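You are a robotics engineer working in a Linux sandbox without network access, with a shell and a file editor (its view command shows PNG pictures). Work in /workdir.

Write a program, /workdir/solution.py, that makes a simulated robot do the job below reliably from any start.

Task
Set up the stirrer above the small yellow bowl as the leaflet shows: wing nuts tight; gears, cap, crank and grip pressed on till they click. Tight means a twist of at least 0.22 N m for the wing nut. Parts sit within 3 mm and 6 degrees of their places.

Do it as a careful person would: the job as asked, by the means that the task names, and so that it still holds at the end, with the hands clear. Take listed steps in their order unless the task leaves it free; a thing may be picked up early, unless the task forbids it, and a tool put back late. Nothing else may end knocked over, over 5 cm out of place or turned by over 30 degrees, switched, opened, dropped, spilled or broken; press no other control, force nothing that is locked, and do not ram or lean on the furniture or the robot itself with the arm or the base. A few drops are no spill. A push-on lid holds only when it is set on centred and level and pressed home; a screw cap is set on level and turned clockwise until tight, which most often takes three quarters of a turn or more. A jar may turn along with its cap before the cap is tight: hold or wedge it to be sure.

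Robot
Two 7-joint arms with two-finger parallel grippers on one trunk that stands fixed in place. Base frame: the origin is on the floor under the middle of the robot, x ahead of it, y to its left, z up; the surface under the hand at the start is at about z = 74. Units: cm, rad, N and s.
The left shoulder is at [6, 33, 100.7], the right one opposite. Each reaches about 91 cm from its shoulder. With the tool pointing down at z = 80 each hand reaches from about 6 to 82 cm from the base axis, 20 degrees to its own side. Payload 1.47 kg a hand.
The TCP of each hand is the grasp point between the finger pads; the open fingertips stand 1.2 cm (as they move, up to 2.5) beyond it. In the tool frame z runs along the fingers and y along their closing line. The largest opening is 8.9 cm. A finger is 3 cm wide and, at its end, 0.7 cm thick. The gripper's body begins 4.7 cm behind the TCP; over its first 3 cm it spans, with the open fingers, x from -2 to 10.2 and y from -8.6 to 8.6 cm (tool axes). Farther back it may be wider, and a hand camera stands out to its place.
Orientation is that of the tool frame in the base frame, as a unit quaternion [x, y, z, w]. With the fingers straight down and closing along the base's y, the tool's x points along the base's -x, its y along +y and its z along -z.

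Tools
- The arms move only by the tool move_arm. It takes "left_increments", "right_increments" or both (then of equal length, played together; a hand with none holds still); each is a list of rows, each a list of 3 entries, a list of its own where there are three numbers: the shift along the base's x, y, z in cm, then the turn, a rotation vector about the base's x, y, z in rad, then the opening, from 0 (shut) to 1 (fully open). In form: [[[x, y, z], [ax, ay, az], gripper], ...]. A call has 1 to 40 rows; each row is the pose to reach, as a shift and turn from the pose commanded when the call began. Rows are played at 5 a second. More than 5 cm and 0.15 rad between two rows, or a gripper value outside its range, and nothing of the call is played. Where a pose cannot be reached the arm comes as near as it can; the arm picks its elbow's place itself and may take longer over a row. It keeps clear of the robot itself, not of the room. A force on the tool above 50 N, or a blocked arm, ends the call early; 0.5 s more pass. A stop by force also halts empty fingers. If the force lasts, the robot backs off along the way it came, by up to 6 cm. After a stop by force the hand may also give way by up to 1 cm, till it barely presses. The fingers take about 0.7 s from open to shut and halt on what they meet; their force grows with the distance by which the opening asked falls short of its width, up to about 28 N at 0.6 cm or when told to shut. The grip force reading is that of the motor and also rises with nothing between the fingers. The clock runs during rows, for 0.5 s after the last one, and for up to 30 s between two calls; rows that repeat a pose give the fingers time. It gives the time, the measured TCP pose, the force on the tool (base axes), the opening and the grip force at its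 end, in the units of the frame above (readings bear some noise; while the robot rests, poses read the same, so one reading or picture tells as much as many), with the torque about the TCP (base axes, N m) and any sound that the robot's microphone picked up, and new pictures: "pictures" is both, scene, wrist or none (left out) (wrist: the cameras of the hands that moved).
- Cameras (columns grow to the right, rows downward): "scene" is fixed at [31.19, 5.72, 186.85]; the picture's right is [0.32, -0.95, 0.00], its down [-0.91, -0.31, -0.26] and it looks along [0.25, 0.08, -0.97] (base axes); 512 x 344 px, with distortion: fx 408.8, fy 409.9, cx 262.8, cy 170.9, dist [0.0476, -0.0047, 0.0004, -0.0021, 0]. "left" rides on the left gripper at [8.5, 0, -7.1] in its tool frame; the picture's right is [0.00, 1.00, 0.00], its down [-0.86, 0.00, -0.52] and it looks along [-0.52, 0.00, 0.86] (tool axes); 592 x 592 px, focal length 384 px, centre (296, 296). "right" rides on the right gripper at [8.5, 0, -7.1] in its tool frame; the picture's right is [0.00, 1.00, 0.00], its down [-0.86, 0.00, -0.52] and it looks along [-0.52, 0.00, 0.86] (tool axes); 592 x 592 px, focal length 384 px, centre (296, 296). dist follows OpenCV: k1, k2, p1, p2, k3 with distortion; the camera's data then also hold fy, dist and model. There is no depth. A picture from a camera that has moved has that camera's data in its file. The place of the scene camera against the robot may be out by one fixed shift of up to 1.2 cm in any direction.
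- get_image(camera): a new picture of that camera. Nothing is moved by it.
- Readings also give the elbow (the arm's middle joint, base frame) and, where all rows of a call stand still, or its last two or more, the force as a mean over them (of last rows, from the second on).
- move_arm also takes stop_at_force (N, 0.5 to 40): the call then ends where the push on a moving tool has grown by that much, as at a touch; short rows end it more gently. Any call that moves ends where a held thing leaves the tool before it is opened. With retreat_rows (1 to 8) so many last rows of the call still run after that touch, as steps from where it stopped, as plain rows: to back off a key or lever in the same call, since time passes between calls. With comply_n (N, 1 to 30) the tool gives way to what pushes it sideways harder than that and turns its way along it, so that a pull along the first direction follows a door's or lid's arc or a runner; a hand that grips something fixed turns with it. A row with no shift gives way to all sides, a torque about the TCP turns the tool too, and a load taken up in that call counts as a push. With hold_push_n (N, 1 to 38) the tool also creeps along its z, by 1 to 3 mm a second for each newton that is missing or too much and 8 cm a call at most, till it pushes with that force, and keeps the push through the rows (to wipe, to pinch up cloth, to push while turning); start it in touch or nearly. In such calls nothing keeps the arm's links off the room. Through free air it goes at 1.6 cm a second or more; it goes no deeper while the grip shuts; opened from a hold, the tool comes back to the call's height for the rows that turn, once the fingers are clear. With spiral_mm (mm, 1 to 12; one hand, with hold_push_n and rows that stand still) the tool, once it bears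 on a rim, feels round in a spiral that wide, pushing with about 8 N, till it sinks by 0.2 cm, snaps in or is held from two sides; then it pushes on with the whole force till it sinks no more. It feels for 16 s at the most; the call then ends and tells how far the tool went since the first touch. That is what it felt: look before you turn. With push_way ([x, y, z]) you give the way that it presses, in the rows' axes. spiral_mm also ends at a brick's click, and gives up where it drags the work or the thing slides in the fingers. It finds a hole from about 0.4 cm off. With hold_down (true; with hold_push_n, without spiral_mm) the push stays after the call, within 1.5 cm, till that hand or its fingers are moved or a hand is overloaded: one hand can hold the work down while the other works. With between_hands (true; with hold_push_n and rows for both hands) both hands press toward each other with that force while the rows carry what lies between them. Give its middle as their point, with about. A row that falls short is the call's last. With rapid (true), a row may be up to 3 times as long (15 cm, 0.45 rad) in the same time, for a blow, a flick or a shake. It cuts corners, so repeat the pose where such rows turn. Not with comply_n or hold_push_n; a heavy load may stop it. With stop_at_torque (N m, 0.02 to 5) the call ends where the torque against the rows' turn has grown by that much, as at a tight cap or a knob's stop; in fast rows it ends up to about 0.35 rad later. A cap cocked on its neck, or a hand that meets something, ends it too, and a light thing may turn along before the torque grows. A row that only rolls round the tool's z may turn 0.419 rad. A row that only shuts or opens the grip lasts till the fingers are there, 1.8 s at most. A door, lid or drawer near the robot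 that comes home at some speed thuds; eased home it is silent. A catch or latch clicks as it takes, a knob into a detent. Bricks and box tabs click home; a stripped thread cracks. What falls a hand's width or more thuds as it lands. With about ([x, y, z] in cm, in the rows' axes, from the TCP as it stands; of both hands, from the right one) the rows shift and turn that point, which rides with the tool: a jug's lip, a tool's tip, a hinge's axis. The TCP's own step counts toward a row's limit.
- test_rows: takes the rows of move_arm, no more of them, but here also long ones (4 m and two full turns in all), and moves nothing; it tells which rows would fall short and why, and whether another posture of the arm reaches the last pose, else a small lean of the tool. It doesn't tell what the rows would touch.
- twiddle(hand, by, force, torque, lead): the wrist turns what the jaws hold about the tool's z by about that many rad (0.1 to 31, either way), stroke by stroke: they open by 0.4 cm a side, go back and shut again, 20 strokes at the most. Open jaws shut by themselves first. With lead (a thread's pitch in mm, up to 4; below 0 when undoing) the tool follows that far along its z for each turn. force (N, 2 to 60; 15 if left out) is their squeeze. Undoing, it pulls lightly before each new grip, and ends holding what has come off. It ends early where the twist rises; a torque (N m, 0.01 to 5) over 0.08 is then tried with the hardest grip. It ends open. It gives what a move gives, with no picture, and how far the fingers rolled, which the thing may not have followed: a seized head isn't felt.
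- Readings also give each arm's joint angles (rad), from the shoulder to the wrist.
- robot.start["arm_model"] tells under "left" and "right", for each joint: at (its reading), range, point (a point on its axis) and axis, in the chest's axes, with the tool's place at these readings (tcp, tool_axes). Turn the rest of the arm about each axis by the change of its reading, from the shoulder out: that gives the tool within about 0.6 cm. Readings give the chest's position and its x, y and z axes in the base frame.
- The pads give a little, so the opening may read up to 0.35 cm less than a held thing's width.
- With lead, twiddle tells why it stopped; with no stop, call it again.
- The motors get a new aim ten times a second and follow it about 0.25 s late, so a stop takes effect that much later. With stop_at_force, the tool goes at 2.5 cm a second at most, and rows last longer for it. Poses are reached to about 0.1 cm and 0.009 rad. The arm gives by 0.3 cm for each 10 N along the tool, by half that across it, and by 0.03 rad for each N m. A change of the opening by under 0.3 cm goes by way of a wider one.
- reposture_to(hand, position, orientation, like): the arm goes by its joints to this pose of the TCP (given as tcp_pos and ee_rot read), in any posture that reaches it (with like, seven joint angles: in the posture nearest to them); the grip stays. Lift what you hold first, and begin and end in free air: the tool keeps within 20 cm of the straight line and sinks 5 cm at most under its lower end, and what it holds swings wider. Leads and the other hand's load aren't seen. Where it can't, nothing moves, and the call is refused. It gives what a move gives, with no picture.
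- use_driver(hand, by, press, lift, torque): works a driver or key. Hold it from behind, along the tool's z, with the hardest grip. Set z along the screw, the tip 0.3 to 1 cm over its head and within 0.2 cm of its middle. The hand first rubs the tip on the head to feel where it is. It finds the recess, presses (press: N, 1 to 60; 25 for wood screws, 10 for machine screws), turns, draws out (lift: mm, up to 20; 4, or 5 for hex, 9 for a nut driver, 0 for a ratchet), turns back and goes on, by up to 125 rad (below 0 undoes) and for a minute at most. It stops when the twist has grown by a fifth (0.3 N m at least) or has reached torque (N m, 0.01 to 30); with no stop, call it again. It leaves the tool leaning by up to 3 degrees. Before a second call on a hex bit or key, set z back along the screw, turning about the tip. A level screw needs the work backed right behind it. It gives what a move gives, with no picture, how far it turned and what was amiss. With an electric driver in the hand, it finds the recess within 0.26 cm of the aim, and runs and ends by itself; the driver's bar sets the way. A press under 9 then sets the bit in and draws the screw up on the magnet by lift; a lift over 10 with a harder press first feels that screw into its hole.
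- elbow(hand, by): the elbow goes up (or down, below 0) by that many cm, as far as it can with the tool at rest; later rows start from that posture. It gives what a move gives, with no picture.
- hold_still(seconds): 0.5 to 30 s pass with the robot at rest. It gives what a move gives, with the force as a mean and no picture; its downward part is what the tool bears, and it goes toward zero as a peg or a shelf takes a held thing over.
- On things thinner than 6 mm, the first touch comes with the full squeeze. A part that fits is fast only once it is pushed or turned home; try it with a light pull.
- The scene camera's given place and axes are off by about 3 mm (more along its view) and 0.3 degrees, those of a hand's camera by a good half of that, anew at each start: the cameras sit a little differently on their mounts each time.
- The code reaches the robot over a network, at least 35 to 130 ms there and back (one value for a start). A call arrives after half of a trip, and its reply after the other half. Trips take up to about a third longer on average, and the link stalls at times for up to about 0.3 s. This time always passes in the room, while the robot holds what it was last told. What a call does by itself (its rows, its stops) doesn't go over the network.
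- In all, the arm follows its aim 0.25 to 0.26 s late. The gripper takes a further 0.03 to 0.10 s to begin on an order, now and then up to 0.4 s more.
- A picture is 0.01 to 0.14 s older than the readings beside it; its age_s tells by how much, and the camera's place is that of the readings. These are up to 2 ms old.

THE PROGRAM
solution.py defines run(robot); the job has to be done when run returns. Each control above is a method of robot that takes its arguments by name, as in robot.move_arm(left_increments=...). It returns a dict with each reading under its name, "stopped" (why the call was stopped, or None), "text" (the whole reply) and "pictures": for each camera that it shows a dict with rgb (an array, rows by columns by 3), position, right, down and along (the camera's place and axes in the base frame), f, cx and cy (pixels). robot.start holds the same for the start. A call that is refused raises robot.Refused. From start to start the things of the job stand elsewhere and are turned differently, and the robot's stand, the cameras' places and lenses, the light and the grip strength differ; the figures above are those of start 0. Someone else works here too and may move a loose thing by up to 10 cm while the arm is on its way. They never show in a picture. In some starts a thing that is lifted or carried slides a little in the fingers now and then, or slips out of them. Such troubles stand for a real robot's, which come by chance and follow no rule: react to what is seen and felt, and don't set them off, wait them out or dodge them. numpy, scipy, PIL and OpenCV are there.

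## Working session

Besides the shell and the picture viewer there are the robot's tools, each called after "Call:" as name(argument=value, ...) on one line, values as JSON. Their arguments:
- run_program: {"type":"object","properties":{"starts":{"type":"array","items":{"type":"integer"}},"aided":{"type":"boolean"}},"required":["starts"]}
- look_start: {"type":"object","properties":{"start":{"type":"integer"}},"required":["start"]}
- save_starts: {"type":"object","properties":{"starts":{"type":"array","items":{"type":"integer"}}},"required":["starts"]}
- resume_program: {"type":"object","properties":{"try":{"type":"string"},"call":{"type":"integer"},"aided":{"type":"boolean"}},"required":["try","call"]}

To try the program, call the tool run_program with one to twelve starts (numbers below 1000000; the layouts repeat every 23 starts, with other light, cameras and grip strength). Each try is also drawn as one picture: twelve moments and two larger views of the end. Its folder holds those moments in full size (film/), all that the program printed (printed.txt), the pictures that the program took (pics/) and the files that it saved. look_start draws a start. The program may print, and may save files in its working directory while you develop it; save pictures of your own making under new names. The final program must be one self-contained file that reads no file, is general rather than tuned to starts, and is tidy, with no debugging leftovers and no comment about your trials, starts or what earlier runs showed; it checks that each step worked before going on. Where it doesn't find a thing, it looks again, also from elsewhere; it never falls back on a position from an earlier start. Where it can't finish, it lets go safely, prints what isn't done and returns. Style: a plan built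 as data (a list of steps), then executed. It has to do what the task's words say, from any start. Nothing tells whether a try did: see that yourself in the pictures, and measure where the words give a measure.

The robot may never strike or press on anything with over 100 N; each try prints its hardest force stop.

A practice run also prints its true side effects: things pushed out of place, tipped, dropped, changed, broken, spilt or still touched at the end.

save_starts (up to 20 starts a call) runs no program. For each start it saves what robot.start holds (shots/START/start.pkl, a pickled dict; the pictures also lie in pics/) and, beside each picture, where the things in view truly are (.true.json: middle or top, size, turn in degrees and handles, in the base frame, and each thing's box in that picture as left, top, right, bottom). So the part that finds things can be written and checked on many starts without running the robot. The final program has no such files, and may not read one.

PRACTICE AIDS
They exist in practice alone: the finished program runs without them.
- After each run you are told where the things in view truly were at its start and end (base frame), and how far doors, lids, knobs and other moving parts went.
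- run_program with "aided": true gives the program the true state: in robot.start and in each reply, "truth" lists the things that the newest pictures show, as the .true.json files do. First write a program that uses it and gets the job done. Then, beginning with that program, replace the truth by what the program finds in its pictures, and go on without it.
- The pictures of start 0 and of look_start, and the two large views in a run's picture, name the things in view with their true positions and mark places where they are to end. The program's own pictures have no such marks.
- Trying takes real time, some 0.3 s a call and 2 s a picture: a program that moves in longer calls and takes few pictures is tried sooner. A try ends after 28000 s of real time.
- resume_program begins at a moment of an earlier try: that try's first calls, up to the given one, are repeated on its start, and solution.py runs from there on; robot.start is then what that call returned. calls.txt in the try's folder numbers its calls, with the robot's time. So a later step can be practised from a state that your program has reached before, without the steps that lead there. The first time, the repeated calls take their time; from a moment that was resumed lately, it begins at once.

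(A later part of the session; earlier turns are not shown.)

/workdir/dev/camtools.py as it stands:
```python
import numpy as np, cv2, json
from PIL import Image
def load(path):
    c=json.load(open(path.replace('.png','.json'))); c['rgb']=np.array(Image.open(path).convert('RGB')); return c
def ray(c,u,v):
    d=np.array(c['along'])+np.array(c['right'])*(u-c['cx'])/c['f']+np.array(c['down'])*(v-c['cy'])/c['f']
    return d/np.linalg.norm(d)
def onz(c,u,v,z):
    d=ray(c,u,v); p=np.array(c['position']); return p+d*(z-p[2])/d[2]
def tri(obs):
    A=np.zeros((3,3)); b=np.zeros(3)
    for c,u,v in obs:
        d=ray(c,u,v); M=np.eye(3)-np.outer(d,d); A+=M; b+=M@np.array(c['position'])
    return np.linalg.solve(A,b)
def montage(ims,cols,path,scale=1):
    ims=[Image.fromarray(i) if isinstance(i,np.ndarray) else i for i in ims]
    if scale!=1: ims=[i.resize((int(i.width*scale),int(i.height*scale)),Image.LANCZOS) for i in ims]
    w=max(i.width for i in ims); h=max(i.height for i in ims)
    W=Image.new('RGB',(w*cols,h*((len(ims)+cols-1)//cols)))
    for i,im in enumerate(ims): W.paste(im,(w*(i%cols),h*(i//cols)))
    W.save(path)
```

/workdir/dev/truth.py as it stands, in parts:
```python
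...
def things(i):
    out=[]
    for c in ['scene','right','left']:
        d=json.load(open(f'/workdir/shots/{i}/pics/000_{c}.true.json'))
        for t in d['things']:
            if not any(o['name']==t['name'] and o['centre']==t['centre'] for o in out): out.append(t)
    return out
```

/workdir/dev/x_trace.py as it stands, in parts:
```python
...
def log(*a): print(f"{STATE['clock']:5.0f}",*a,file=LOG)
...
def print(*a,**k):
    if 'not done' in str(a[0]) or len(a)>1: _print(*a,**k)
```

```bash
cd /workdir; grep -h "heard" runs/01[4-8]*/log.txt | sed -E 's/.*heard:/heard:/' | sort | uniq -c; for r in 18 19; do echo == $r; grep -A3 -B3 "snap" runs/018_start$r/log.txt | head -30 | sed -E 's/ +/ /g' | cut -c1-150; done; for r in 4 7 8 15 16 18 19 22; do echo == $r; grep '!!' runs/018_start$r/log.txt | sed -E 's/ +/ /g' | cut -c1-100 | head -14; done
```

```text
      3 heard: snap
      3 heard: thud
== 18
 504 sunk gear d[0.16 -0.03 1.95][0.0 -0.2 -0.1] w 2.16 F[0.3 -0.6 -0.5] T[0.05 0.00 -0.01] j7 0.08
 507 wiggle 0.2 gear w 2.16 F[0.8 0.8 0.2] T[-0.01 -0.02 -0.02] j7 0.09
 508 sunk gear d[0.03 0.00 0.45][-0.2 -0.3 -0.1] w 2.16 F[-0.3 0.6 0.8] T[-0.03 -0.02 0.00] j7 0.08
 511 ~ | heard: snap
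 511 pressed 10 gear d[0.22 -0.06 -0.35][-0.1 -0.7 -0.1] w 2.02 F[-0.6 0.3 6.4] T[0.06 0.13 0.01] j7 0.08
 513 pressed 18 gear d[0.25 -0.06 -0.35][-0.1 -0.7 -0.1] w 2.02 F[-4.3 0.8 16.6] T[0.06 0.35 0.00] j7 0.08
 514 ~ row 6 : the force on the tool passed its limit at 50 N (the readings are from after the stop) | 
== 19
 588 above gear d[-0.00 0.07 0.09][0.1 -0.0 0.0] w 2.20 F[0.1 0.2 -0.3] T[-0.02 -0.03 -0.02] j7 -0.02
 590 sunk gear d[0.01 0.05 2.38][0.2 0.1 0.0] w 2.20 F[-0.2 0.3 0.2] T[-0.01 -0.01 0.00] j7 -0.02
 592 sunk gear d[0.05 0.09 0.48][0.1 -0.0 0.0] w 2.20 F[0.7 -1.4 0.2] T[-0.06 0.01 -0.02] j7 -0.03
 594 ~ | heard: snap
 594 pressed 10 gear d[-0.00 0.05 -0.11][0.0 0.0 -0.1] w 2.20 F[-3.9 -0.3 7.6] T[-0.03 0.20 -0.02] j7 -0.03
 597 pressed 18 gear d[0.10 0.02 -0.16][-0.1 -0.2 -0.1] w 2.20 F[-8.6 0.6 17.4] T[-0.03 0.23 0.02] j7 -0.04
 599 pressed 26 gear d[0.12 0.01 -0.20][-0.2 -0.3 -0.1] w 2.20 F[-10.4 1.4 24.9] T[-0.13 0.34 0.03] j7 -0.04
== 4
 63 !! the pillar slipped out
 82 !! the pillar is not where it was
 126 !! the left arm falls short
 136 !! the left arm falls short
 147 !! the left arm falls short
 157 !! the left arm was stopped: stopped in row 2 (right hand): the arm was blocked (upper arm on t
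 426 !! the white beater does not go on
 499 !! the white beater does not go on
 666 !! the left gear is not home
 688 !! the fingers missed the gear
 745 !! the left gear does not go on
 816 !! the left gear does not go on
 885 !! the left gear does not go on
 959 !! the left gear does not go on
== 7
 312 !! the white beater does not go on
 339 !! the white beater is not where it was
 350 !! the white beater slipped out
 369 !! the white beater is not where it was
 452 !! the white beater does not go on
 550 !! the white beater does not go on
 625 !! the white beater does not go on
 650 !! the white beater is not where it was
 732 !! the white beater does not go on
 760 !! the white beater slipped out
 777 !! the white beater is not where it was
 863 !! the red beater is not home
 922 !! no red beater is in sight
 982 !! no red beater is in sight
== 8
 502 !! the wing nut slipped out
 530 !! the wing nut is not where it was
 552 !! the wing nut is not where it was
 572 !! the wing nut is not where it was
 589 !! the wing nut is not where it was
 649 !! the wing nut is not where it was
 664 !! the wing nut is not where it was
 689 !! the wing nut is not where it was
 708 !! the wing nut is not where it was
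 726 !! the wing nut is not where it was
 749 !! the wing nut is not where it was
 767 !! the wing nut is not where it was
== 15
 156 !! no pillar is in sight
 222 !! the pillar is not where it was
 285 !! no pillar is in sight
 349 !! no pillar is in sight
 413 !! no pillar is in sight
 475 !! no pillar is in sight
 538 !! no pillar is in sight
 601 !! no pillar is in sight
 671 !! the pillar is not where it was
 738 !! there is no way to take the pillar
 738 !! there is no way to take the pillar
 738 !! there is no way to take the pillar
== 16
 589 !! no wing nut is in sight
 657 !! no wing nut is in sight
 723 !! no wing nut is in sight
 788 !! no wing nut is in sight
 852 !! no wing nut is in sight
 918 !! no wing nut is in sight
 986 !! no wing nut is in sight
 1053 !! no wing nut is in sight
 1118 !! no wing nut is in sight
 1186 !! no wing nut is in sight
 1251 !! no wing nut is in sight
 1317 !! no wing nut is in sight
== 18
 32 !! there is no way to take the cap
 32 !! there is no way to take the cap
 287 !! the fingers missed the red beater
 299 !! the red beater is not where it was
 411 !! the red beater does not go on
 478 !! the fingers missed the gear
 519 !! the left gear is not home
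 526 !! the gear is not where it was
 550 !! the fingers missed the gear
 613 !! the left gear does not go on
 678 !! the left gear does not go on
 742 !! the left gear does not go on
 763 !! the gear slipped out
 823 !! the left gear does not go on
== 19
 280 !! the fingers missed the red beater
 302 !! the fingers missed the red beater
 407 !! the red beater does not go on
 510 !! the red beater does not go on
 606 !! the left gear is not home
 637 !! the left gear is not home
 657 !! the fingers missed the gear
 716 !! the left gear does not go on
 782 !! the left gear does not go on
 846 !! the left gear does not go on
 919 !! the left gear does not go on
 943 !! the gear slipped out
 1005 !! the left gear does not go on
 1074 !! the left gear does not go on
== 22
 32 !! there is no way to take the red beater
 32 !! there is no way to take the red beater
 278 !! the white beater is not home
 338 !! no white beater is in sight
 404 !! no white beater is in sight
 474 !! no white beater is in sight
 544 !! no white beater is in sight
 614 !! no white beater is in sight
 682 !! no white beater is in sight
 747 !! no white beater is in sight
 811 !! no white beater is in sight
 877 !! no white beater is in sight
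 946 !! no white beater is in sight
 1016 !! no white beater is in sight
```

```bash
cd /workdir; cat > dev/lg.sh <<'E'
#!/bin/bash
# lg.sh run from to [grep -v pattern]
awk -v a=$2 -v b=$3 '$1>=a && $1<=b' /workdir/runs/$1/log.txt | grep -vE "${4:-^$}" | grep -vE '~ row [0-9]+ : force \| $' | sed -E 's/ +/ /g; s/-0\.0+([] ])/0\1/g; s/([[ ])0\.0+([] ])/\10\2/g; s/([[ ])0\.0+([] ])/\10\2/g; s/([[ -])0\.([0-9])/\1.\2/g; s/the readings are.*//; s/stopped \(.*//; s/direct=//; s/ j7.*//; s/^ //' | { [ -n "$TQ" ] && cat || sed -E 's/ T\[[^]]*\]//'; } | cut -c1-130
E
TQ=1 dev/lg.sh 018_start4 349 618 wiggle
```

```text
349 stirrer .75 263 [.03 .04 0. 0. ]
349 mounted bridge d[-.09 -.05 -.04][-.1 .3 .1] edge .82 #26
349 carrier tips d[0 -.04 0][0 0 0] edge .50 #26
349 == cp05 call 190 white beater
349 route 1.5 white beater left True hold 0 cost .37 steep .51 open 2.8 at [61.4 22.3 76.1]
354 hover white beater d[.20 .29 -.17][-1.8 1.0 -.6] edge .72 col .85 #27
360 closed white beater w .74 F[.5 -.1 .6] T[.04 -.01 -.01]
360 anchor white beater d[0 -.06 .07][.6 -.4 .1] edge .54 col .29 #28
369 held white beater d[.06 .02 -.03][.7 -2.5 0] edge .14 col .67 #29
369 stirrer .73 133 [-.04 -.01 -0. -0. ]
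369 carrier bridge d[0 0 0][0 0 0] edge .72 #29
371 above white beater d[.08 .03 .05][.1 .2 0] w .74 F[.5 -.3 -.5] T[-.01 .02 0]
373 sunk white beater d[.01 .11 10.72][.1 .2 0] w .74 F[0 -.2 -.3] T[-.01 -.03 -.01]
378 sunk white beater d[.08 .07 1.20][.1 -.4 -.1] w .74 F[-.2 .2 1.9] T[-.01 -.01 .04]
382 sunk white beater d[.03 .04 1.12][-.1 -.1 -.1] w .74 F[0 .1 1.9] T[-.02 .02 -.03]
386 sunk white beater d[.05 0 1.11][0 -.1 .3] w .74 F[-.1 -.4 1.9] T[-.04 .08 -.02]
390 sunk white beater d[.03 .01 1.07][-.1 0 .2] w .74 F[-.3 -.9 1.2] T[-.03 .07 .01]
398 held white beater d[-.06 -.06 -.02][0 0 0] edge .23 col .75 #30
398 stirrer .54 122 [ .21 .03 -0. -0. ]
398 carrier bridge d[.01 .02 0][0 0 .1] edge .71 #30
401 above white beater d[.02 -.04 .09][-.2 .2 .4] w .74 F[.3 .1 -1.3] T[0 -.03 .03]
403 sunk white beater d[.06 -.03 10.62][-.2 .1 .4] w .74 F[0 -.7 -.3] T[.01 -.01 .01]
408 sunk white beater d[-.01 -.09 1.05][-.2 .4 .2] w .80 F[.7 0 -.7] T[.01 -.03 -.01]
412 sunk white beater d[-.03 -.03 .90][-.2 .4 0] w .74 F[.1 1.7 .8] T[-.01 -.01 -.02]
416 sunk white beater d[.06 -.05 .75][-.3 .4 .4] w .74 F[.6 0 1.3] T[-.05 .01 -.01]
420 sunk white beater d[.09 .01 .59][-.5 .4 .3] w .74 F[.4 -.1 1.4] T[-.04 .04 .03]
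426 !! the white beater does not go on
435 held white beater d[-.01 0 -.01][0 .7 0] edge .26 col .06 #31
438 down white beater d[0 -.03 .88][-.3 -.6 .1] w .74 F[-1.3 -.4 -.7] T[-.01 -.02 -.03]
442 route 1.6 white beater left True hold 0 cost .40 steep .48 open 2.8 at [50.0 60.0 76.2]
444 hover white beater d[.28 -.13 -.32][-.2 -10.5 1.7] edge .56 col .54 #32
451 closed white beater w .75 F[-.1 .3 .2] T[-.01 .02 .02]
451 anchor white beater d[.07 -.04 .07][-.2 0 .8] edge .47 col .23 #33
459 held white beater d[.01 -.02 -.14][-1.6 -.5 0] edge .43 col .26 #34
459 stirrer .53 90 [-.08 .07 -0. 0. ]
459 carrier bridge d[0 0 0][0 0 0] edge .62 #34
462 above white beater d[.01 -.02 .01][0 .1 -.1] w .75 F[-.2 .1 0] T[.01 -.03 0]
464 sunk white beater d[.04 0 10.77][0 0 .1] w .75 F[-.1 1.3 1.4] T[.06 -.05 .02]
464 sunk white beater d[.02 .01 10.77][.1 0 -.1] w .75 F[-.3 0 0] T[.03 -.03 -.04]
468 sunk white beater d[.05 0 10.77][0 -.2 -.1] w .75 F[.2 .5 2.4] T[.05 -.01 .01]
472 sunk white beater d[.04 .01 10.76][0 -.2 -.1] w .75 F[0 0 1.7] T[.02 0 -.01]
476 sunk white beater d[.06 -.01 10.75][0 -.2 -.1] w .75 F[.2 .6 1.4] T[-.06 -.01 -.01]
480 held white beater d[0 0 .04][-.4 .1 0] edge .40 col .44 #35
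480 stirrer .50 87 [ .06 -.07 -0. 0. ]
480 carrier bridge d[0 0 0][0 0 0] edge .58 #35
483 above white beater d[.04 -.03 -.03][.2 -.1 .3] w .75 F[-.6 -.3 -.3] T[-.01 0 .01]
485 sunk white beater d[.05 -.01 10.80][.3 -.1 .2] w .75 F[-.7 -1.2 2.3] T[0 .03 .01]
486 sunk white beater d[.05 -.02 10.80][.3 -.1 .2] w .75 F[.3 .2 .4] T[0 -.03 -.01]
490 sunk white beater d[.07 -.09 10.80][.3 -.1 .1] w .75 F[-1.0 .3 1.1] T[0 .04 -.02]
494 sunk white beater d[.08 -.12 10.78][.2 0 .1] w .75 F[0 0 1.1] T[0 .05 -.01]
497 sunk white beater d[.08 -.12 10.78][.2 -.2 .2] w .75 F[.8 -1.0 1.2] T[-.03 .03 -.01]
499 !! the white beater does not go on
507 held white beater d[.11 0 -.09][0 -2.2 .1] edge .47 col .14 #36
510 down white beater d[-.01 .09 -.22][-.1 .1 0] w .75 F[.3 -.1 0] T[-.01 -.03 .03]
514 route 1.6 white beater left True hold 0 cost .40 steep .48 open 2.8 at [50.0 60.0 76.2]
516 hover white beater d[-.82 .12 -.30][.1 -.8 -.6] edge .74 col .51 #37
522 closed white beater w .74 F[-.3 -.2 0] T[-.05 -.05 .01]
522 anchor white beater d[.02 -.05 .09][0 1.3 .5] edge .59 col .18 #38
532 held white beater d[-.01 -.07 .10][-2.0 .4 0] edge .45 col .46 #39
532 stirrer .64 112 [ .01 -.08 -0. -0. ]
532 carrier bridge d[.01 -.01 0][0 0 .1] edge .69 #39
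534 above white beater d[.02 -.11 -.06][-.2 -.2 -.1] w .74 F[-.7 0 -.2] T[.02 .01 0]
536 sunk white beater d[.01 -.10 10.71][-.2 -.2 -.1] w .74 F[.5 -.5 -1.0] T[.03 .01 .01]
541 sunk white beater d[.02 -.11 1.06][-.2 -.2 -.1] w .74 F[0 .6 1.2] T[.04 .01 -.02]
546 sunk white beater d[-.02 .01 -.06][.1 .2 -.1] w .74 F[-1.6 2.9 -.6] T[.12 .07 -.02]
550 stirrer .54 559 [-.07 .03 -0. -0. ]
550 mounted white beater d[.10 -.01 -.04][-.6 .3 0] edge .78 col .73 #40
550 carrier tips d[0 .04 0][0 0 0] edge .54 #40
550 == cp06 call 295 red beater
550 route red beater left False hold 2 cost .41 steep .27 open 5.4 at [60.7 37.8 75.7]
559 hover red beater d[-.39 .19 -.19][.8 1.2 .5] edge .49 col .75 #41
564 closed red beater w 3.93 F[-.2 0 .5] T[0 .04 .01]
564 anchor red beater d[-.05 .08 .13][.8 1.1 .3] edge .44 col .70 #42
575 held red beater d[-.22 -.01 .12][.1 5.0 -.3] edge .47 col .81 #43
579 down red beater d[0 -.03 -.39][.3 .4 .2] w 3.93 F[0 .9 .5] T[0 .11 -.02]
582 route 1.7 red beater left True hold 0 cost .48 steep .48 open 2.8 at [50.0 60.0 76.2]
587 hover red beater d[-.58 -.01 -.35][-.1 1.8 .6] edge .67 col .60 #44
593 closed red beater w .77 F[-.1 -.3 -.2] T[-.01 0 -.02]
593 anchor red beater d[-.14 0 .04][0 .3 -.4] edge .62 col .55 #45
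604 held red beater d[0 0 .14][0 .6 0] edge .50 col .49 #46
604 stirrer .60 114 [-.08 -.03 -0. .01]
604 carrier bridge d[.05 -.01 0][0 0 -.1] edge .59 #46
607 above red beater d[-.06 -.01 .03][0 0 .2] w .77 F[-.1 .4 -.1] T[-.02 -.03 -.01]
608 sunk red beater d[-.04 -.03 10.68][0 0 .2] w .77 F[-.4 -.5 -1.6] T[.01 .04 -.04]
614 sunk red beater d[-.07 -.01 .04][0 0 .2] w .77 F[-.1 .2 -.9] T[-.01 -.02 -.01]
618 stirrer .57 438 [ .02 -.04 -0. -.01]
618 mounted red beater d[.06 .01 -.03][-.2 .5 0] edge .64 col .86 #47
618 carrier tips d[.01 .02 0][0 0 0] edge .43 #47
618 == cp07 call 328 left gear
618 route .2 gear left True hold 0 cost .08 steep 0 open 4.2 at [31.3 -14.0 74.0]
```

```bash
cd /workdir; export OMP_NUM_THREADS=1 OPENBLAS_NUM_THREADS=1; cat dev/show.py; python dev/show.py 018_start4 0.85 0 28 29 32 33 34 39 2>&1 | tail -3
```

```text
"""show.py run scale crop n n n ... : pictures with the fitted outlines"""
exec(open('/workdir/dev/base.py').read())
S,_=shots(sys.argv[1]); sc=float(sys.argv[2]); crop=int(sys.argv[3]); ims=[]
for n in map(int,sys.argv[4:]):
    ss=[s for s in S if s['n']==n]; v=ss[0]['view']; v.arm.camera_error=ss[0]['err']
    im=cv2.resize(v.rgb.astype(np.uint8),None,fx=sc,fy=sc,interpolation=cv2.INTER_CUBIC)
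    for s,c in zip(ss,[(0,255,0),(255,0,255),(0,255,255),(255,0,0)]*3):
        for u,w in (v.project(outline(s['thing'],v,[x['thing'] for x in ss if x['shape']!=s['shape']])[0])+.5)*sc-.5: im[int(round(w)),int(round(u))]=c
    if crop:
        c=(v.project(ss[0]['thing'].heart)*sc).astype(int).clip(crop//2,int(592*sc)-crop//2); im=im[c[1]-crop//2:c[1]+crop//2,c[0]-crop//2:c[0]+crop//2].copy()
    cv2.putText(im,f'{n} {ss[0]["tag"]} {ss[0]["shape"]}',(4,14),0,.5,(255,255,0)); ims.append(im)
montage(ims,max(1,min(len(ims),1600//ims[0].shape[1])),'/workdir/pics/a.png',1)
```

View /workdir/pics/a.png

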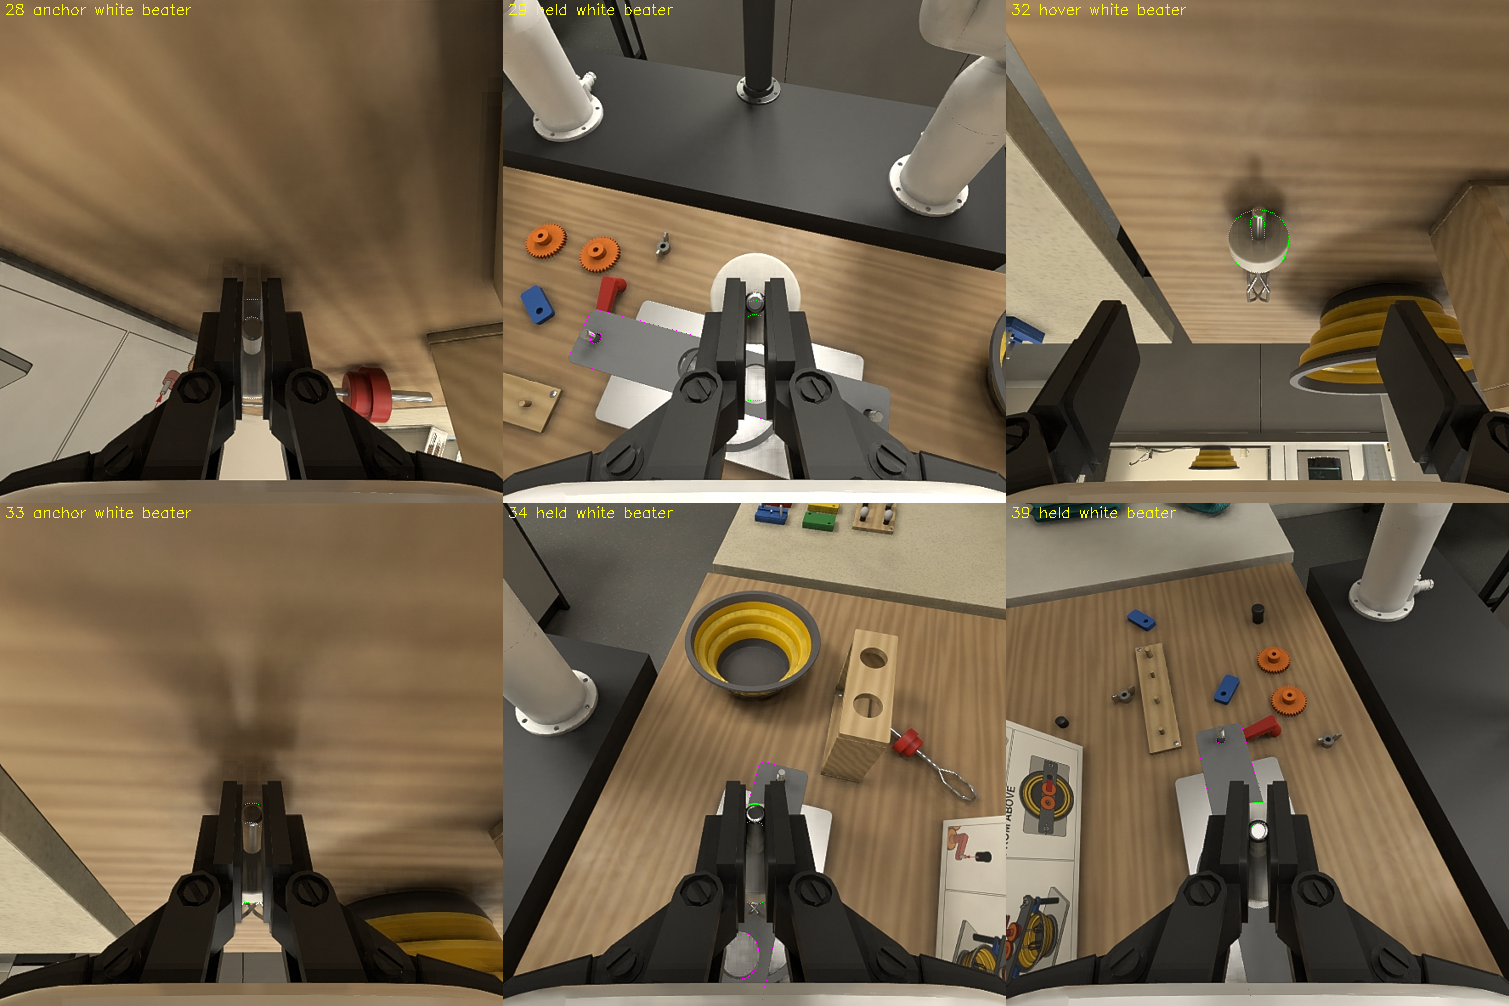

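```bash
cd /workdir; export OMP_NUM_THREADS=1 OPENBLAS_NUM_THREADS=1; cat dev/truth.py; cat dev/base.py; python - <<'E'
import sys; sys.path.insert(0,'dev')
from truth import things
for i in range(23):
    T=things(i)
    T=T if isinstance(T,list) else list(T.values())
    print(i,[(t['name'][:5],t['centre'][2],t['tilt']) for t in T if 'beater' in t['name'] and 'rack' not in t['name']])
E
dev/lg.sh 018_start22 240 280 wiggle; dev/lg.sh 018_start7 835 865 wiggle
```

```text
import json,sys,pickle
def things(i):
    out=[]
    for c in ['scene','right','left']:
        d=json.load(open(f'/workdir/shots/{i}/pics/000_{c}.true.json'))
        for t in d['things']:
            if not any(o['name']==t['name'] and o['centre']==t['centre'] for o in out): out.append(t)
    return out
import sys,pickle,glob,types
sys.path.insert(0,'/workdir/dev')
for f in sorted(glob.glob('/workdir/src/*.py')): exec(compile(open(f).read(),f,'exec'))
from camtools import montage
np.set_printoptions(precision=3,suppress=True,linewidth=160)
def fake_arm(name='left'): return types.SimpleNamespace(name=name,width=8.88,camera_error=np.eye(4),tint=(0.2,-0.33),camera_offset=np.zeros(3))
def draw(view,things,scale=3,crop=None,others=()):
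    im=cv2.resize(view.rgb.astype(np.uint8),None,fx=scale,fy=scale,interpolation=cv2.INTER_CUBIC)
    allp=[]
    for t in things:
        p,n=outline(t,view,others); uv=(view.project(p)+.5)*scale-.5; allp.append(uv)
        for u,v in uv: cv2.circle(im,(int(round(u)),int(round(v))),0 if scale<3 else 1,(0,255,0),-1)
    if crop:
        a=np.vstack(allp); c=((a.min(0)+a.max(0))/2).astype(int) if len(a) else np.array([296*scale]*2)
        im=cv2.copyMakeBorder(im,crop,crop,crop,crop,0)[c[1]+crop//2:c[1]+crop+crop//2,c[0]+crop//2:c[0]+crop+crop//2]
    return im[::-1,::-1]
def numfit(make,p0,sig,views,arm,cal=True,reaches=(6,6,4,4,3,3,2,2,2,1.5,1.5)):
    """make(p)->things; numeric fit of params and camera."""
    p=np.array(p0,float); sig=np.array(sig,float); n=len(p)
    for reach in reaches:
        T=make(p); Ts=[make(p+1e-2*np.eye(n)[i]) for i in range(n)]
        H=np.diag(np.r_[1/sig**2,[1/.17**2]*3,[1/.003**2]*3]) ; g=np.zeros(n+6)
        ce=difference(arm.camera_error,np.eye(4)); g[:n]=-(p-p0)/sig**2; g[n:]=-np.diag(H)[n:]*ce
        if not cal: H[n:,n:]+=np.eye(6)*1e14
        tot=[]
        for v in views:
            for k,t in enumerate(T):
                O=T+getattr(v,'others',[]); P,N=outline(t,v,O)
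                if len(P)<6: continue
                off,w,_,Jc=edge_equations(P,N,v,reach)
                V=apply(t.pose,np.vstack([s.src for s in t.shape.solids]+t.shape.rims)); uv=v.project(V)
                own=np.concatenate([[i]*len(s) for i,s in enumerate([s.src for s in t.shape.solids]+t.shape.rims)])
                d,idx=cKDTree(V).query(P,k=2); wt=d[:,::-1]/(d.sum(1,keepdims=True)+1e-9)
                J=np.zeros((len(P),n))
                for i in range(n):
                    t2=Ts[i][k]; dv=(v.project(apply(t2.pose,np.vstack([s.src for s in t2.shape.solids]+t2.shape.rims)))-uv)/1e-2
                    J[:,i]=((dv[idx]*wt[...,None]).sum(1)*N).sum(1)
                J=np.c_[J,Jc]; H+=J.T@(J*w[:,None]); g+=J.T@(w*off); tot.append(np.c_[off,w])
        d=np.linalg.solve(H,g); p+=d[:n]; arm.camera_error=moved(arm.camera_error,d[n:])
    tot=np.vstack(tot); print('rms',np.sqrt((tot[:,0]**2*tot[:,1]).sum()/tot[:,1].sum()),'w',tot[:,1].mean(),'cam',difference(arm.camera_error,np.eye(4))*[1,1,1,57.3,57.3,57.3])
    return p,np.sqrt(np.diag(np.linalg.inv(H)))[:n]
_oi=Solid.__init__
def _ni(self,*g):
    _oi(self,*g); self.src=np.vstack(g)
Solid.__init__=_ni
import os,json,re
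@functools.lru_cache(None)
def offsets(path):
    d=os.path.dirname(path)
    if os.path.exists(d+'/offsets.pkl'): return pickle.load(open(d+'/offsets.pkl','rb'))
    st=pickle.load(open('/workdir/shots/%s/start.pkl'%d.split('start')[1],'rb'))
    return {n:Arm(types.SimpleNamespace(start=st),n).camera_offset for n in('left','right')}
def load_views(path):
    arms={}
    out=[]
    for p in pickle.load(open(path,'rb')):
        a=arms.setdefault(p['hand'],fake_arm(p['hand'])); a.camera_offset=p['offset'] if 'offset' in p else offsets(path)[p['hand']]; a.width=p.get('width',8.88)
        v=View(p,a); v.tag=p['tag']; out.append(v)
    return out,arms
def ortho(view,z,x0,x1,y0,y1,s=8,grid=None):
    Xg,Yg=np.meshgrid(np.arange(x1,x0,-1/s),np.arange(y1,y0,-1/s),indexing='ij')
    im=view.sample(view.rgb,view.project(np.stack([Xg,Yg,np.full_like(Xg,z)],-1))).clip(0,255).astype(np.uint8)
    if grid:
        for x in range(int(np.ceil(x0/grid))*grid,int(x1)+1,grid):
            r=int((x1-x)*s); cv2.line(im,(0,r),(8,r),(0,255,0)); cv2.putText(im,str(x),(10,r+4),0,.4,(0,255,0))
        for y in range(int(np.ceil(y0/grid))*grid,int(y1)+1,grid):
            c=int((y1-y)*s); cv2.line(im,(c,0),(c,8),(0,255,0)); cv2.putText(im,str(y),(c-8,20),0,.4,(0,255,0))
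    return im
def survey(i): return load_views(sorted(glob.glob(f'/workdir/runs/0??_start{i}/views.pkl'))[0])
SH={s.name:s for s in (BASE,RACK,STRIP,LEAFLET,BOWL,BRIDGE)+LOOSE}
SH.update({'tips '+n:s.tips for n,s in SH.items() if s.tips}); Arm.trace=Room.trace=lambda *a,**k:None
def shots(run):
    S=pickle.load(open(f'/workdir/runs/{run}/shots.pkl','rb')); arms={}; V={}
    for s in S:
        a=arms.setdefault(s['hand'],fake_arm(s['hand'])); a.width=s['width']; a.camera_error=s['err']; a.tint=s['tint']; a.camera_offset=offsets(f'/workdir/runs/{run}/x')[s['hand']]
        if s['n'] not in V: V[s['n']]=View(dict(s['cam'],rgb=cv2.imread(f'/workdir/runs/{run}/v{s["n"]:03d}.png')[...,::-1]),a)
        s['view']=V[s['n']]; s['thing']=Thing(SH[s['shape']],s['pose'])
    return S,arms
0 [('red b', 75.7, 85), ('white', 75.7, 84), ('beate', 75.0, 0), ('beate', 75.0, 0)]
1 [('red b', 75.7, 85), ('white', 75.7, 85), ('beate', 75.0, 0), ('beate', 75.0, 0)]
2 [('red b', 83.1, 3), ('white', 75.8, 87), ('beate', 75.0, 0), ('beate', 75.0, 0)]
3 [('red b', 75.7, 85), ('white', 75.7, 86), ('beate', 75.0, 0), ('beate', 75.0, 0)]
4 [('red b', 75.8, 87), ('white', 75.7, 85), ('beate', 75.0, 0), ('beate', 75.0, 0)]
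5 [('red b', 75.7, 85), ('white', 75.7, 85), ('beate', 75.0, 0), ('beate', 75.0, 0)]
6 [('red b', 75.7, 85), ('white', 76.3, 95), ('beate', 75.0, 0), ('beate', 75.0, 0)]
7 [('red b', 75.7, 85), ('white', 75.7, 85), ('beate', 75.0, 0), ('beate', 75.0, 0)]
8 [('red b', 75.7, 85), ('white', 75.8, 87), ('beate', 75.0, 0), ('beate', 75.0, 0)]
9 [('red b', 75.7, 85), ('white', 75.8, 87), ('beate', 75.0, 0), ('beate', 75.0, 0)]
10 [('red b', 75.7, 85), ('white', 75.7, 85), ('beate', 75.0, 0), ('beate', 75.0, 0)]
11 [('red b', 75.8, 86), ('white', 75.6, 85), ('beate', 75.0, 0), ('beate', 75.0, 0)]
12 [('red b', 76.3, 96), ('white', 75.7, 85), ('beate', 75.0, 0), ('beate', 75.0, 0)]
13 [('red b', 75.7, 85), ('white', 75.7, 85), ('beate', 75.0, 0), ('beate', 75.0, 0)]
14 [('red b', 75.7, 85), ('white', 75.7, 85), ('beate', 75.0, 0), ('beate', 75.0, 0)]
15 [('red b', 75.7, 85), ('white', 75.7, 85), ('beate', 75.0, 0), ('beate', 75.0, 0)]
16 [('red b', 75.7, 85), ('white', 75.7, 85), ('beate', 75.0, 0), ('beate', 75.0, 0)]
17 [('red b', 75.8, 86), ('white', 75.6, 85), ('beate', 75.0, 0), ('beate', 75.0, 0)]
18 [('red b', 75.7, 85), ('white', 75.7, 85), ('beate', 75.0, 0), ('beate', 75.0, 0)]
19 [('red b', 75.8, 86), ('white', 75.7, 85), ('beate', 75.0, 0), ('beate', 75.0, 0)]
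20 [('red b', 75.7, 85), ('white', 77.1, 88), ('beate', 75.0, 0), ('beate', 75.0, 0)]
21 [('red b', 75.7, 85), ('white', 76.3, 95), ('beate', 75.0, 0), ('beate', 75.0, 0)]
22 [('red b', 75.7, 85), ('white', 75.8, 87), ('beate', 75.0, 0), ('beate', 75.0, 0)]
245 held white beater d[.07 .05 .11][2.4 -2.5 0] edge .58 col .45 #23
245 stirrer 0 0 [0. 0. 0. 0.]
245 carrier bridge d[0 0 0][0 0 0] edge 0 #23
248 above white beater d[.02 0 .03][.3 0 -.4] w .77 F[.2 -.4 0]
250 sunk white beater d[-.03 .03 11.02][.3 0 -.4] w .77 F[-.6 .3 .4]
255 sunk white beater d[.06 -.08 11.02][.1 -.2 -.6] w .77 F[-.1 -.3 1.4]
259 sunk white beater d[.01 0 10.63][.1 -.1 -.4] w .77 F[.5 .4 .3]
265 sunk white beater d[.03 -.02 .17][.2 -.2 -.5] w .77 F[-.6 -.3 1.8]
269 stirrer .22 15 [-0. .03 0. 0. ]
269 mounted white beater d[-.02 .02 9.63][.2 .2 0] edge .01 col .82 #24
278 search 20 
278 !! the white beater is not home
837 held red beater d[-.30 -.57 -.31][-4.9 2.2 -.1] edge .44 col .76 #60
837 stirrer .24 6 [-.02 .01 0. 0. ]
837 carrier bridge d[0 0 0][0 0 0] edge 0 #60
838 above red beater d[-.01 .01 .10][0 0 0] w .79 F[-.9 -.7 -1.2]
840 sunk red beater d[-.11 -.12 10.70][-.1 .1 .1] w .79 F[.3 1.3 -.7]
841 sunk red beater d[-.07 -.21 9.55][-.4 .3 0] w .79 F[-2.2 -.4 2.4]
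849 sunk red beater d[-.08 0 -.04][.2 -.2 .1] w .79 F[-.4 1.1 4.4]
854 stirrer .67 141 [-.15 -.23 -0. -0. ]
854 mounted red beater d[-.02 .01 -.14][-.2 -.3 0] edge .83 col 0 #61
863 search 20 
863 !! the red beater is not home
```

```bash
cd /workdir; export OMP_NUM_THREADS=1 OPENBLAS_NUM_THREADS=1; python dev/show.py 018_start7 0.65 0 59 60 61 2>&1 | tail -3; cp pics/a.png pics/b.png; python dev/show.py 018_start22 0.65 0 21 23 24; python - <<'E'
import cv2,numpy as np
cv2.imwrite('/workdir/pics/a.png',np.vstack([cv2.imread('/workdir/pics/b.png'),cv2.imread('/workdir/pics/a.png')]))
E
dev/lg.sh 018_start7 228 460 'wiggle|stirrer|carrier|above|closed' | head -70
```

```text
231 sunk bridge d[-.04 .08 -.02][0 0 0] w 5.19 F[.2 -.1 -1.8]
235 mounted bridge d[-.05 -.03 .01][-.1 .3 0] edge .80 #20
235 == cp05 call 138 white beater
235 route 2.2 white beater left True hold 0 cost 1.10 steep .56 open 2.8 at [65.7 41.4 76.0]
243 hover white beater d[.10 .19 -.58][-1.1 -.4 1.8] edge .58 col .89 #21
248 anchor white beater d[.07 -.21 -.08][-.8 -.4 -.3] edge .58 col .93 #22
258 held white beater d[-.03 -.07 .02][-.2 -.7 0] edge .49 col .81 #23
262 sunk white beater d[.28 -.03 10.67][0 0 -.1] w .79 F[-.4 .2 0]
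267 sunk white beater d[.31 -.01 1.38][-.1 0 .1] w .79 F[.5 -.5 1.8]
270 sunk white beater d[.27 -.03 1.38][-.1 -.2 0] w .79 F[.1 -.2 2.1]
274 sunk white beater d[.36 -.08 1.36][.4 -.2 0] w .79 F[.3 .2 1.7]
278 sunk white beater d[.43 -.10 1.34][.2 -.4 .1] w .79 F[.5 .3 1.1]
286 held white beater d[-.04 -.06 -.03][-1.7 1.0 0] edge .51 col .83 #24
291 sunk white beater d[.13 -.11 10.74][0 -.1 .2] w .79 F[0 -.3 -1.1]
295 sunk white beater d[.31 -.08 1.32][0 -.2 .3] w .79 F[0 .2 1.4]
299 sunk white beater d[.22 -.08 1.33][-.3 -.1 .2] w .79 F[.6 .5 .9]
303 sunk white beater d[.29 -.06 1.31][-.2 .1 .3] w .79 F[-.4 0 1.0]
306 sunk white beater d[.33 -.05 1.31][-.3 .1 .4] w .79 F[.1 1.3 .1]
312 !! the white beater does not go on
321 held white beater d[.01 -.01 .22][0 -1.4 0] edge .58 col .93 #25
324 down white beater d[-.10 .07 -.20][.1 -.2 0] w .79 F[.3 .3 -.4]
328 route 1.6 white beater left True hold 0 cost .49 steep .48 open 2.8 at [47.0 66.0 76.2]
333 hover white beater d[-.29 .26 -.31][.1 -1.1 -1.0] edge .57 col .43 #26
339 search 20 
339 !! the white beater is not where it was
339 route 1.9 white beater left True hold 0 cost .20 steep .30 open 2.8 at [46.9 66.3 75.1]
342 hover white beater d[.02 .03 .17][.2 -1.8 -1.1] edge .32 col .92 #27
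348 anchor white beater d[.09 -.01 .22][-.1 1.4 1.0] edge .49 col .92 #28
350 !! the white beater slipped out
359 search 20 
359 route 2.1 white beater left True hold 0 cost .43 steep .37 open 2.8 at [46.9 65.3 75.2]
363 hover white beater d[-.84 -.27 -.59][-.1 9.4 -2.0] edge .17 col .44 #29
369 search 20 
369 !! the white beater is not where it was
369 route 2.1 white beater left True hold 2 cost .83 steep .58 open 6.0 at [46.9 65.3 76.0]
375 hover white beater d[-.25 -.01 -.04][-.2 -3.8 1.4] edge .69 col .46 #30
380 anchor white beater d[.02 -.03 .08][-.1 1.0 .7] edge .72 col .13 #31
389 held white beater d[.03 -.06 .10][-1.9 0 0] edge .70 col .88 #32
394 sunk white beater d[.01 .06 10.81][-.2 .2 -.2] w 3.98 F[-.8 -.3 -.5]
398 sunk white beater d[-.11 -.11 .85][-.2 .3 -.1] w 3.98 F[-.7 .7 1.0]
402 sunk white beater d[-.07 .05 .83][-.1 .1 .3] w 3.98 F[.2 0 .6]
406 sunk white beater d[0 .02 .85][-.3 .2 0] w 3.98 F[-1.1 -.2 -.4]
410 sunk white beater d[-.01 .03 .84][-.3 .1 .2] w 3.98 F[-.9 .6 1.7]
426 held white beater d[.03 -.08 -.02][-1.6 .2 0] edge .78 col .90 #33
430 sunk white beater d[-.06 -.05 10.67][-.2 0 -.3] w 3.98 F[.2 .7 -.5]
435 sunk white beater d[-.04 .06 .84][-.1 -.2 -.3] w 3.98 F[.3 -.4 .9]
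438 sunk white beater d[-.01 -.18 .83][.1 -.2 -.3] w 3.98 F[.5 -.9 1.1]
442 sunk white beater d[0 -.18 .83][.1 -.2 -.3] w 3.98 F[-.1 .4 .9]
446 sunk white beater d[0 -.17 .84][.1 -.2 -.3] w 3.98 F[-.3 .2 .8]
452 !! the white beater does not go on
459 held white beater d[-.05 -.01 .03][0 .1 .1] edge .69 col .13 #34
```

View /workdir/pics/a.png

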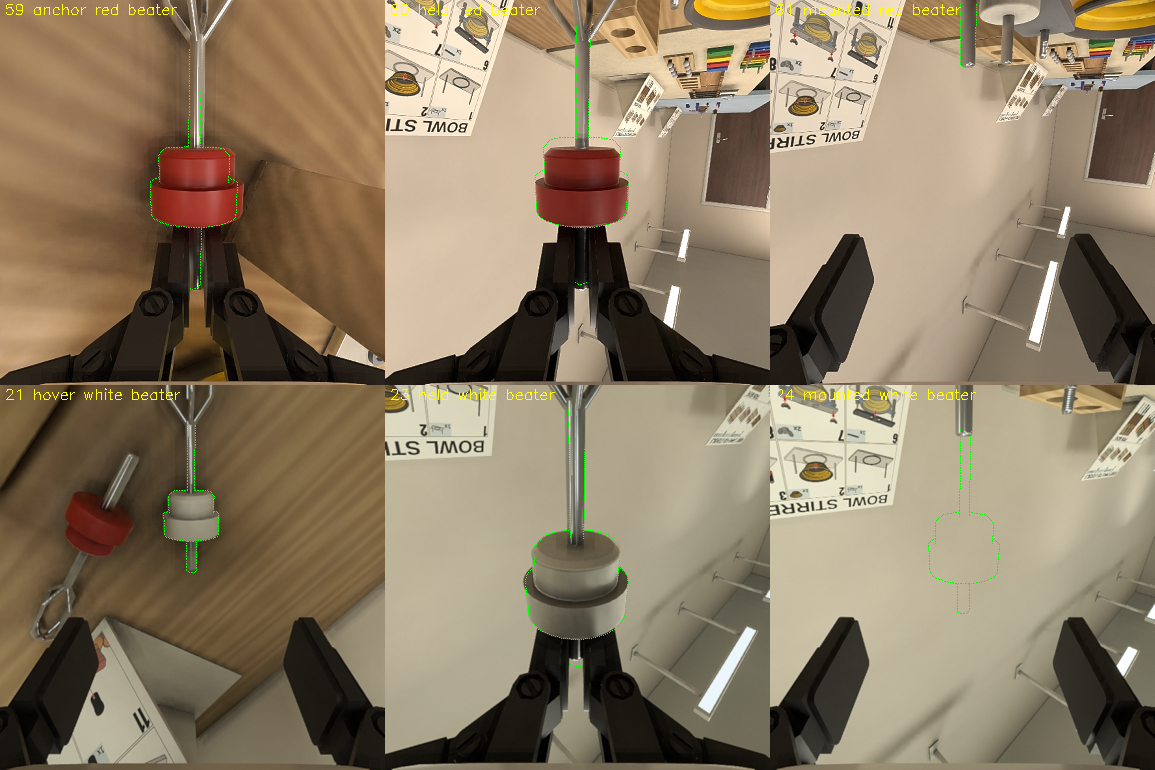

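```bash
cd /workdir; dev/lg.sh 018_start18 270 300; echo; dev/lg.sh 018_start18 462 512 'stirrer'; echo; dev/lg.sh 018_start19 262 303; echo; dev/lg.sh 018_start19 575 594; echo; dev/lg.sh 018_start4 32 195 'wiggle|stirrer|carrier'; grep -h "blocked" runs/018_start4/log.txt | head -3
```

```text
271 hover red beater d[-.19 -.36 -.57][.9 -2.6 1.2] edge .36 col .83 #25
277 closed red beater w .78 F[0 .2 .7]
277 anchor red beater d[-.16 -.16 -.10][.3 -1.0 .7] edge .24 col .61 #26
287 search 20 
287 !! the fingers missed the red beater
287 route red beater left False hold 0 cost 1.44 steep .37 open 2.8 at [69.9 66.6 75.8]
294 hover red beater d[-.23 -.33 -.59][.1 -.3 -.2] edge .27 col .84 #27
299 search 20 
299 !! the red beater is not where it was
299 route red beater left False hold 0 cost 1.53 steep .75 open 2.2 at [69.9 66.6 75.6]

465 hover gear d[-.06 .03 0][0 0 0] edge .50 col .87 #40
471 closed gear w 0 F[-.2 0 -.2]
478 search 20 
478 !! the fingers missed the gear
478 route .4 gear left True hold 0 cost .35 steep .20 open 4.2 at [44.2 -26.6 74.0]
482 hover gear d[-.04 .04 0][0 0 0] edge .53 col .87 #41
487 closed gear w 2.18 F[-.2 0 .3]
487 anchor gear d[.01 -.01 0][0 0 0] edge .45 col .61 #42
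492 held gear d[0 0 -.08][0 -.3 0] edge .40 col .49 #43
492 carrier tips d[.02 -.02 0][0 0 0] edge .32 #43
497 above gear d[-.02 0 .09][-.2 -.3 -.1] w 2.18 F[-.1 -.3 .1]
499 sunk gear d[.10 -.10 2.78][-.1 -.3 -.1] w 2.18 F[-.3 -.3 2.4]
500 sunk gear d[.12 -.10 2.66][-.1 -.2 -.1] w 2.16 F[-.6 0 -.3]
503 wiggle .13 gear w 2.16 F[-.2 .4 -.1]
504 sunk gear d[.16 -.03 1.95][0 -.2 -.1] w 2.16 F[.3 -.6 -.5]
507 wiggle .2 gear w 2.16 F[.8 .8 .2]
508 sunk gear d[.03 0 .45][-.2 -.3 -.1] w 2.16 F[-.3 .6 .8]
511 ~ | heard: snap
511 pressed 10 gear d[.22 -.06 -.35][-.1 -.7 -.1] w 2.02 F[-.6 .3 6.4]

264 hover red beater d[-.41 -.34 -.47][.4 -.2 0] edge .61 col .79 #25
270 closed red beater w .55 F[.1 -.1 .2]
270 anchor red beater d[.23 .34 .02][-.1 0 -.2] edge .31 col .64 #26
280 search 20 
280 !! the fingers missed the red beater
280 route red beater left False hold 3 cost 2.19 steep .27 open 2.5 at [62.2 53.7 75.3]
286 hover red beater d[-.28 -.18 .06][2.3 -.9 3.2] edge .61 col .77 #27
292 closed red beater w .54 F[.3 .1 .6]
292 anchor red beater d[.01 -.01 .01][-.1 .1 .3] edge .17 col .75 #28
302 search 20 
302 !! the fingers missed the red beater
302 route red beater left False hold 3 cost 2.98 steep .27 open 2.5 at [62.2 53.7 75.4]

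579 closed gear w 2.20 F[0 .2 .3]
579 anchor gear d[0 .03 0][0 0 0] edge .47 col .57 #47
585 held gear d[.03 0 .03][-.1 -.2 0] edge .54 col .49 #48
585 stirrer .57 609 [-.04 .03 -0. 0. ]
585 carrier tips d[.03 .01 0][0 0 0] edge .45 #48
588 above gear d[0 .07 .09][.1 0 0] w 2.20 F[.1 .2 -.3]
590 sunk gear d[.01 .05 2.38][.2 .1 0] w 2.20 F[-.2 .3 .2]
592 sunk gear d[.05 .09 .48][.1 0 0] w 2.20 F[.7 -1.4 .2]
594 ~ | heard: snap
594 pressed 10 gear d[0 .05 -.11][0 0 -.1] w 2.20 F[-3.9 -.3 7.6]

32 survey 21 ['[-.05 .16 -.20][-.1 .2 0]', '[.14 .10 .18][0 0 .1]']
32 == cp00 call 22 left pillar
32 route .4 pillar right True hold 0 cost .13 steep .20 open 4.2 at [36.0 -30.3 74.0]
53 hover pillar d[.02 -.01 0][0 0 0] edge .77 col .80 #1
59 closed pillar w 2.06 F[-.2 -.3 .2]
59 anchor pillar d[.13 .07 0][.2 -.8 0] edge .59 col .91 #2
63 ~ row 9 : the held thing left the tool | 
63 !! the pillar slipped out
69 search 20 
69 route 1.7 pillar left True hold 1 cost 1.05 steep .77 open 4.2 at [63.5 70.6 75.1]
77 hover pillar d[-.10 .46 0][0 0 -.6] edge .34 col .59 #3
82 search 20 
82 !! the pillar is not where it was
82 route crank right False hold 0 cost .14 steep .14 open 4.2 at [43.8 -29.8 74.4]
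89 hover crank d[.27 .28 -.29][2.6 -2.7 6.9] edge .31 col .82 #4
95 closed crank w 2.19 F[0 -.2 0]
95 anchor crank d[-.06 -.05 .05][-.5 -.6 -.9] edge .47 col .96 #5
105 held crank d[-.03 -.02 .12][0 0 -.2] edge .25 col .77 #6
109 down crank d[.01 -.03 -.26][0 -.1 0] w 2.19 F[-.2 -.9 -.1]
113 route 1.9 pillar left True hold 1 cost .83 steep .57 open 4.2 at [35.1 -26.2 75.1]
126 ~ | left hand out of reach, approached as far as the arm can: row 2 (row 2: the arm would meet the other arm; short by 1.2 cm 
126 !! the left arm falls short
126 route 2.0 pillar left True hold 1 cost .85 steep .57 open 4.2 at [42.0 -22.0 75.1]
136 ~ | left hand out of reach, approached as far as the arm can: row 4 (row 4: the arm would meet the other arm; short by 2.2 cm 
136 !! the left arm falls short
136 route 2.6 pillar left True hold 1 cost 1.56 steep .57 open 4.2 at [42.0 -22.0 75.1]
147 ~ | left hand out of reach, approached as far as the arm can: row 8 (row 8: the arm would meet the other arm; short by 1.2 cm 
147 !! the left arm falls short
147 route 2.7 pillar left True hold 1 cost 1.55 steep .57 open 4.2 at [42.0 -22.0 75.1]
157 ~ row 2 : the arm was blocked (upper arm on the other arm) | the left wrist leant on something, up to 19 N
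157 !! the left arm was stopped: stopped in row 2 (right hand): the arm was blocked (upper arm on the other arm); the commanded po
157 route 3.0 pillar right True hold 0 cost .34 steep .27 open 4.2 at [42.0 -22.0 75.1]
159 ~ | the left wrist leant on something, up to 8 N
164 hover pillar d[-.01 -.05 0][0 0 .4] edge .51 col .89 #7
170 closed pillar w 2.09 F[-.3 .1 -.1]
170 anchor pillar d[.03 -.12 -.03][.1 -.2 .4] edge .60 col .83 #8
178 held pillar d[-.13 .08 .05][-.3 .2 0] edge .81 col .92 #9
180 above pillar d[-.05 -.02 -.01][.1 .2 .2] w 2.09 F[-.5 .2 -.3]
182 sunk pillar d[-.06 0 13.62][.1 .1 .1] w 2.09 F[.6 -.4 -1.1]
184 sunk pillar d[-.07 .01 12.12][.1 .1 .1] w 2.09 F[.6 1.1 -.8]
189 sunk pillar d[-.07 0 .93][0 .2 .2] w 2.09 F[-.7 -.1 .1]
194 mounted pillar d[-.02 .01 -.05][.4 .3 0] edge .79 col .86 #10
194 == cp01 call 91 right pillar
  157       ~ row 2 : the arm was blocked (upper arm on the other arm) | the left wrist leant on something, up to 19 N
  157 !! the left arm was stopped: stopped in row 2 (right hand): the arm was blocked (upper arm on the other arm); the commanded pose is now the measured one
```

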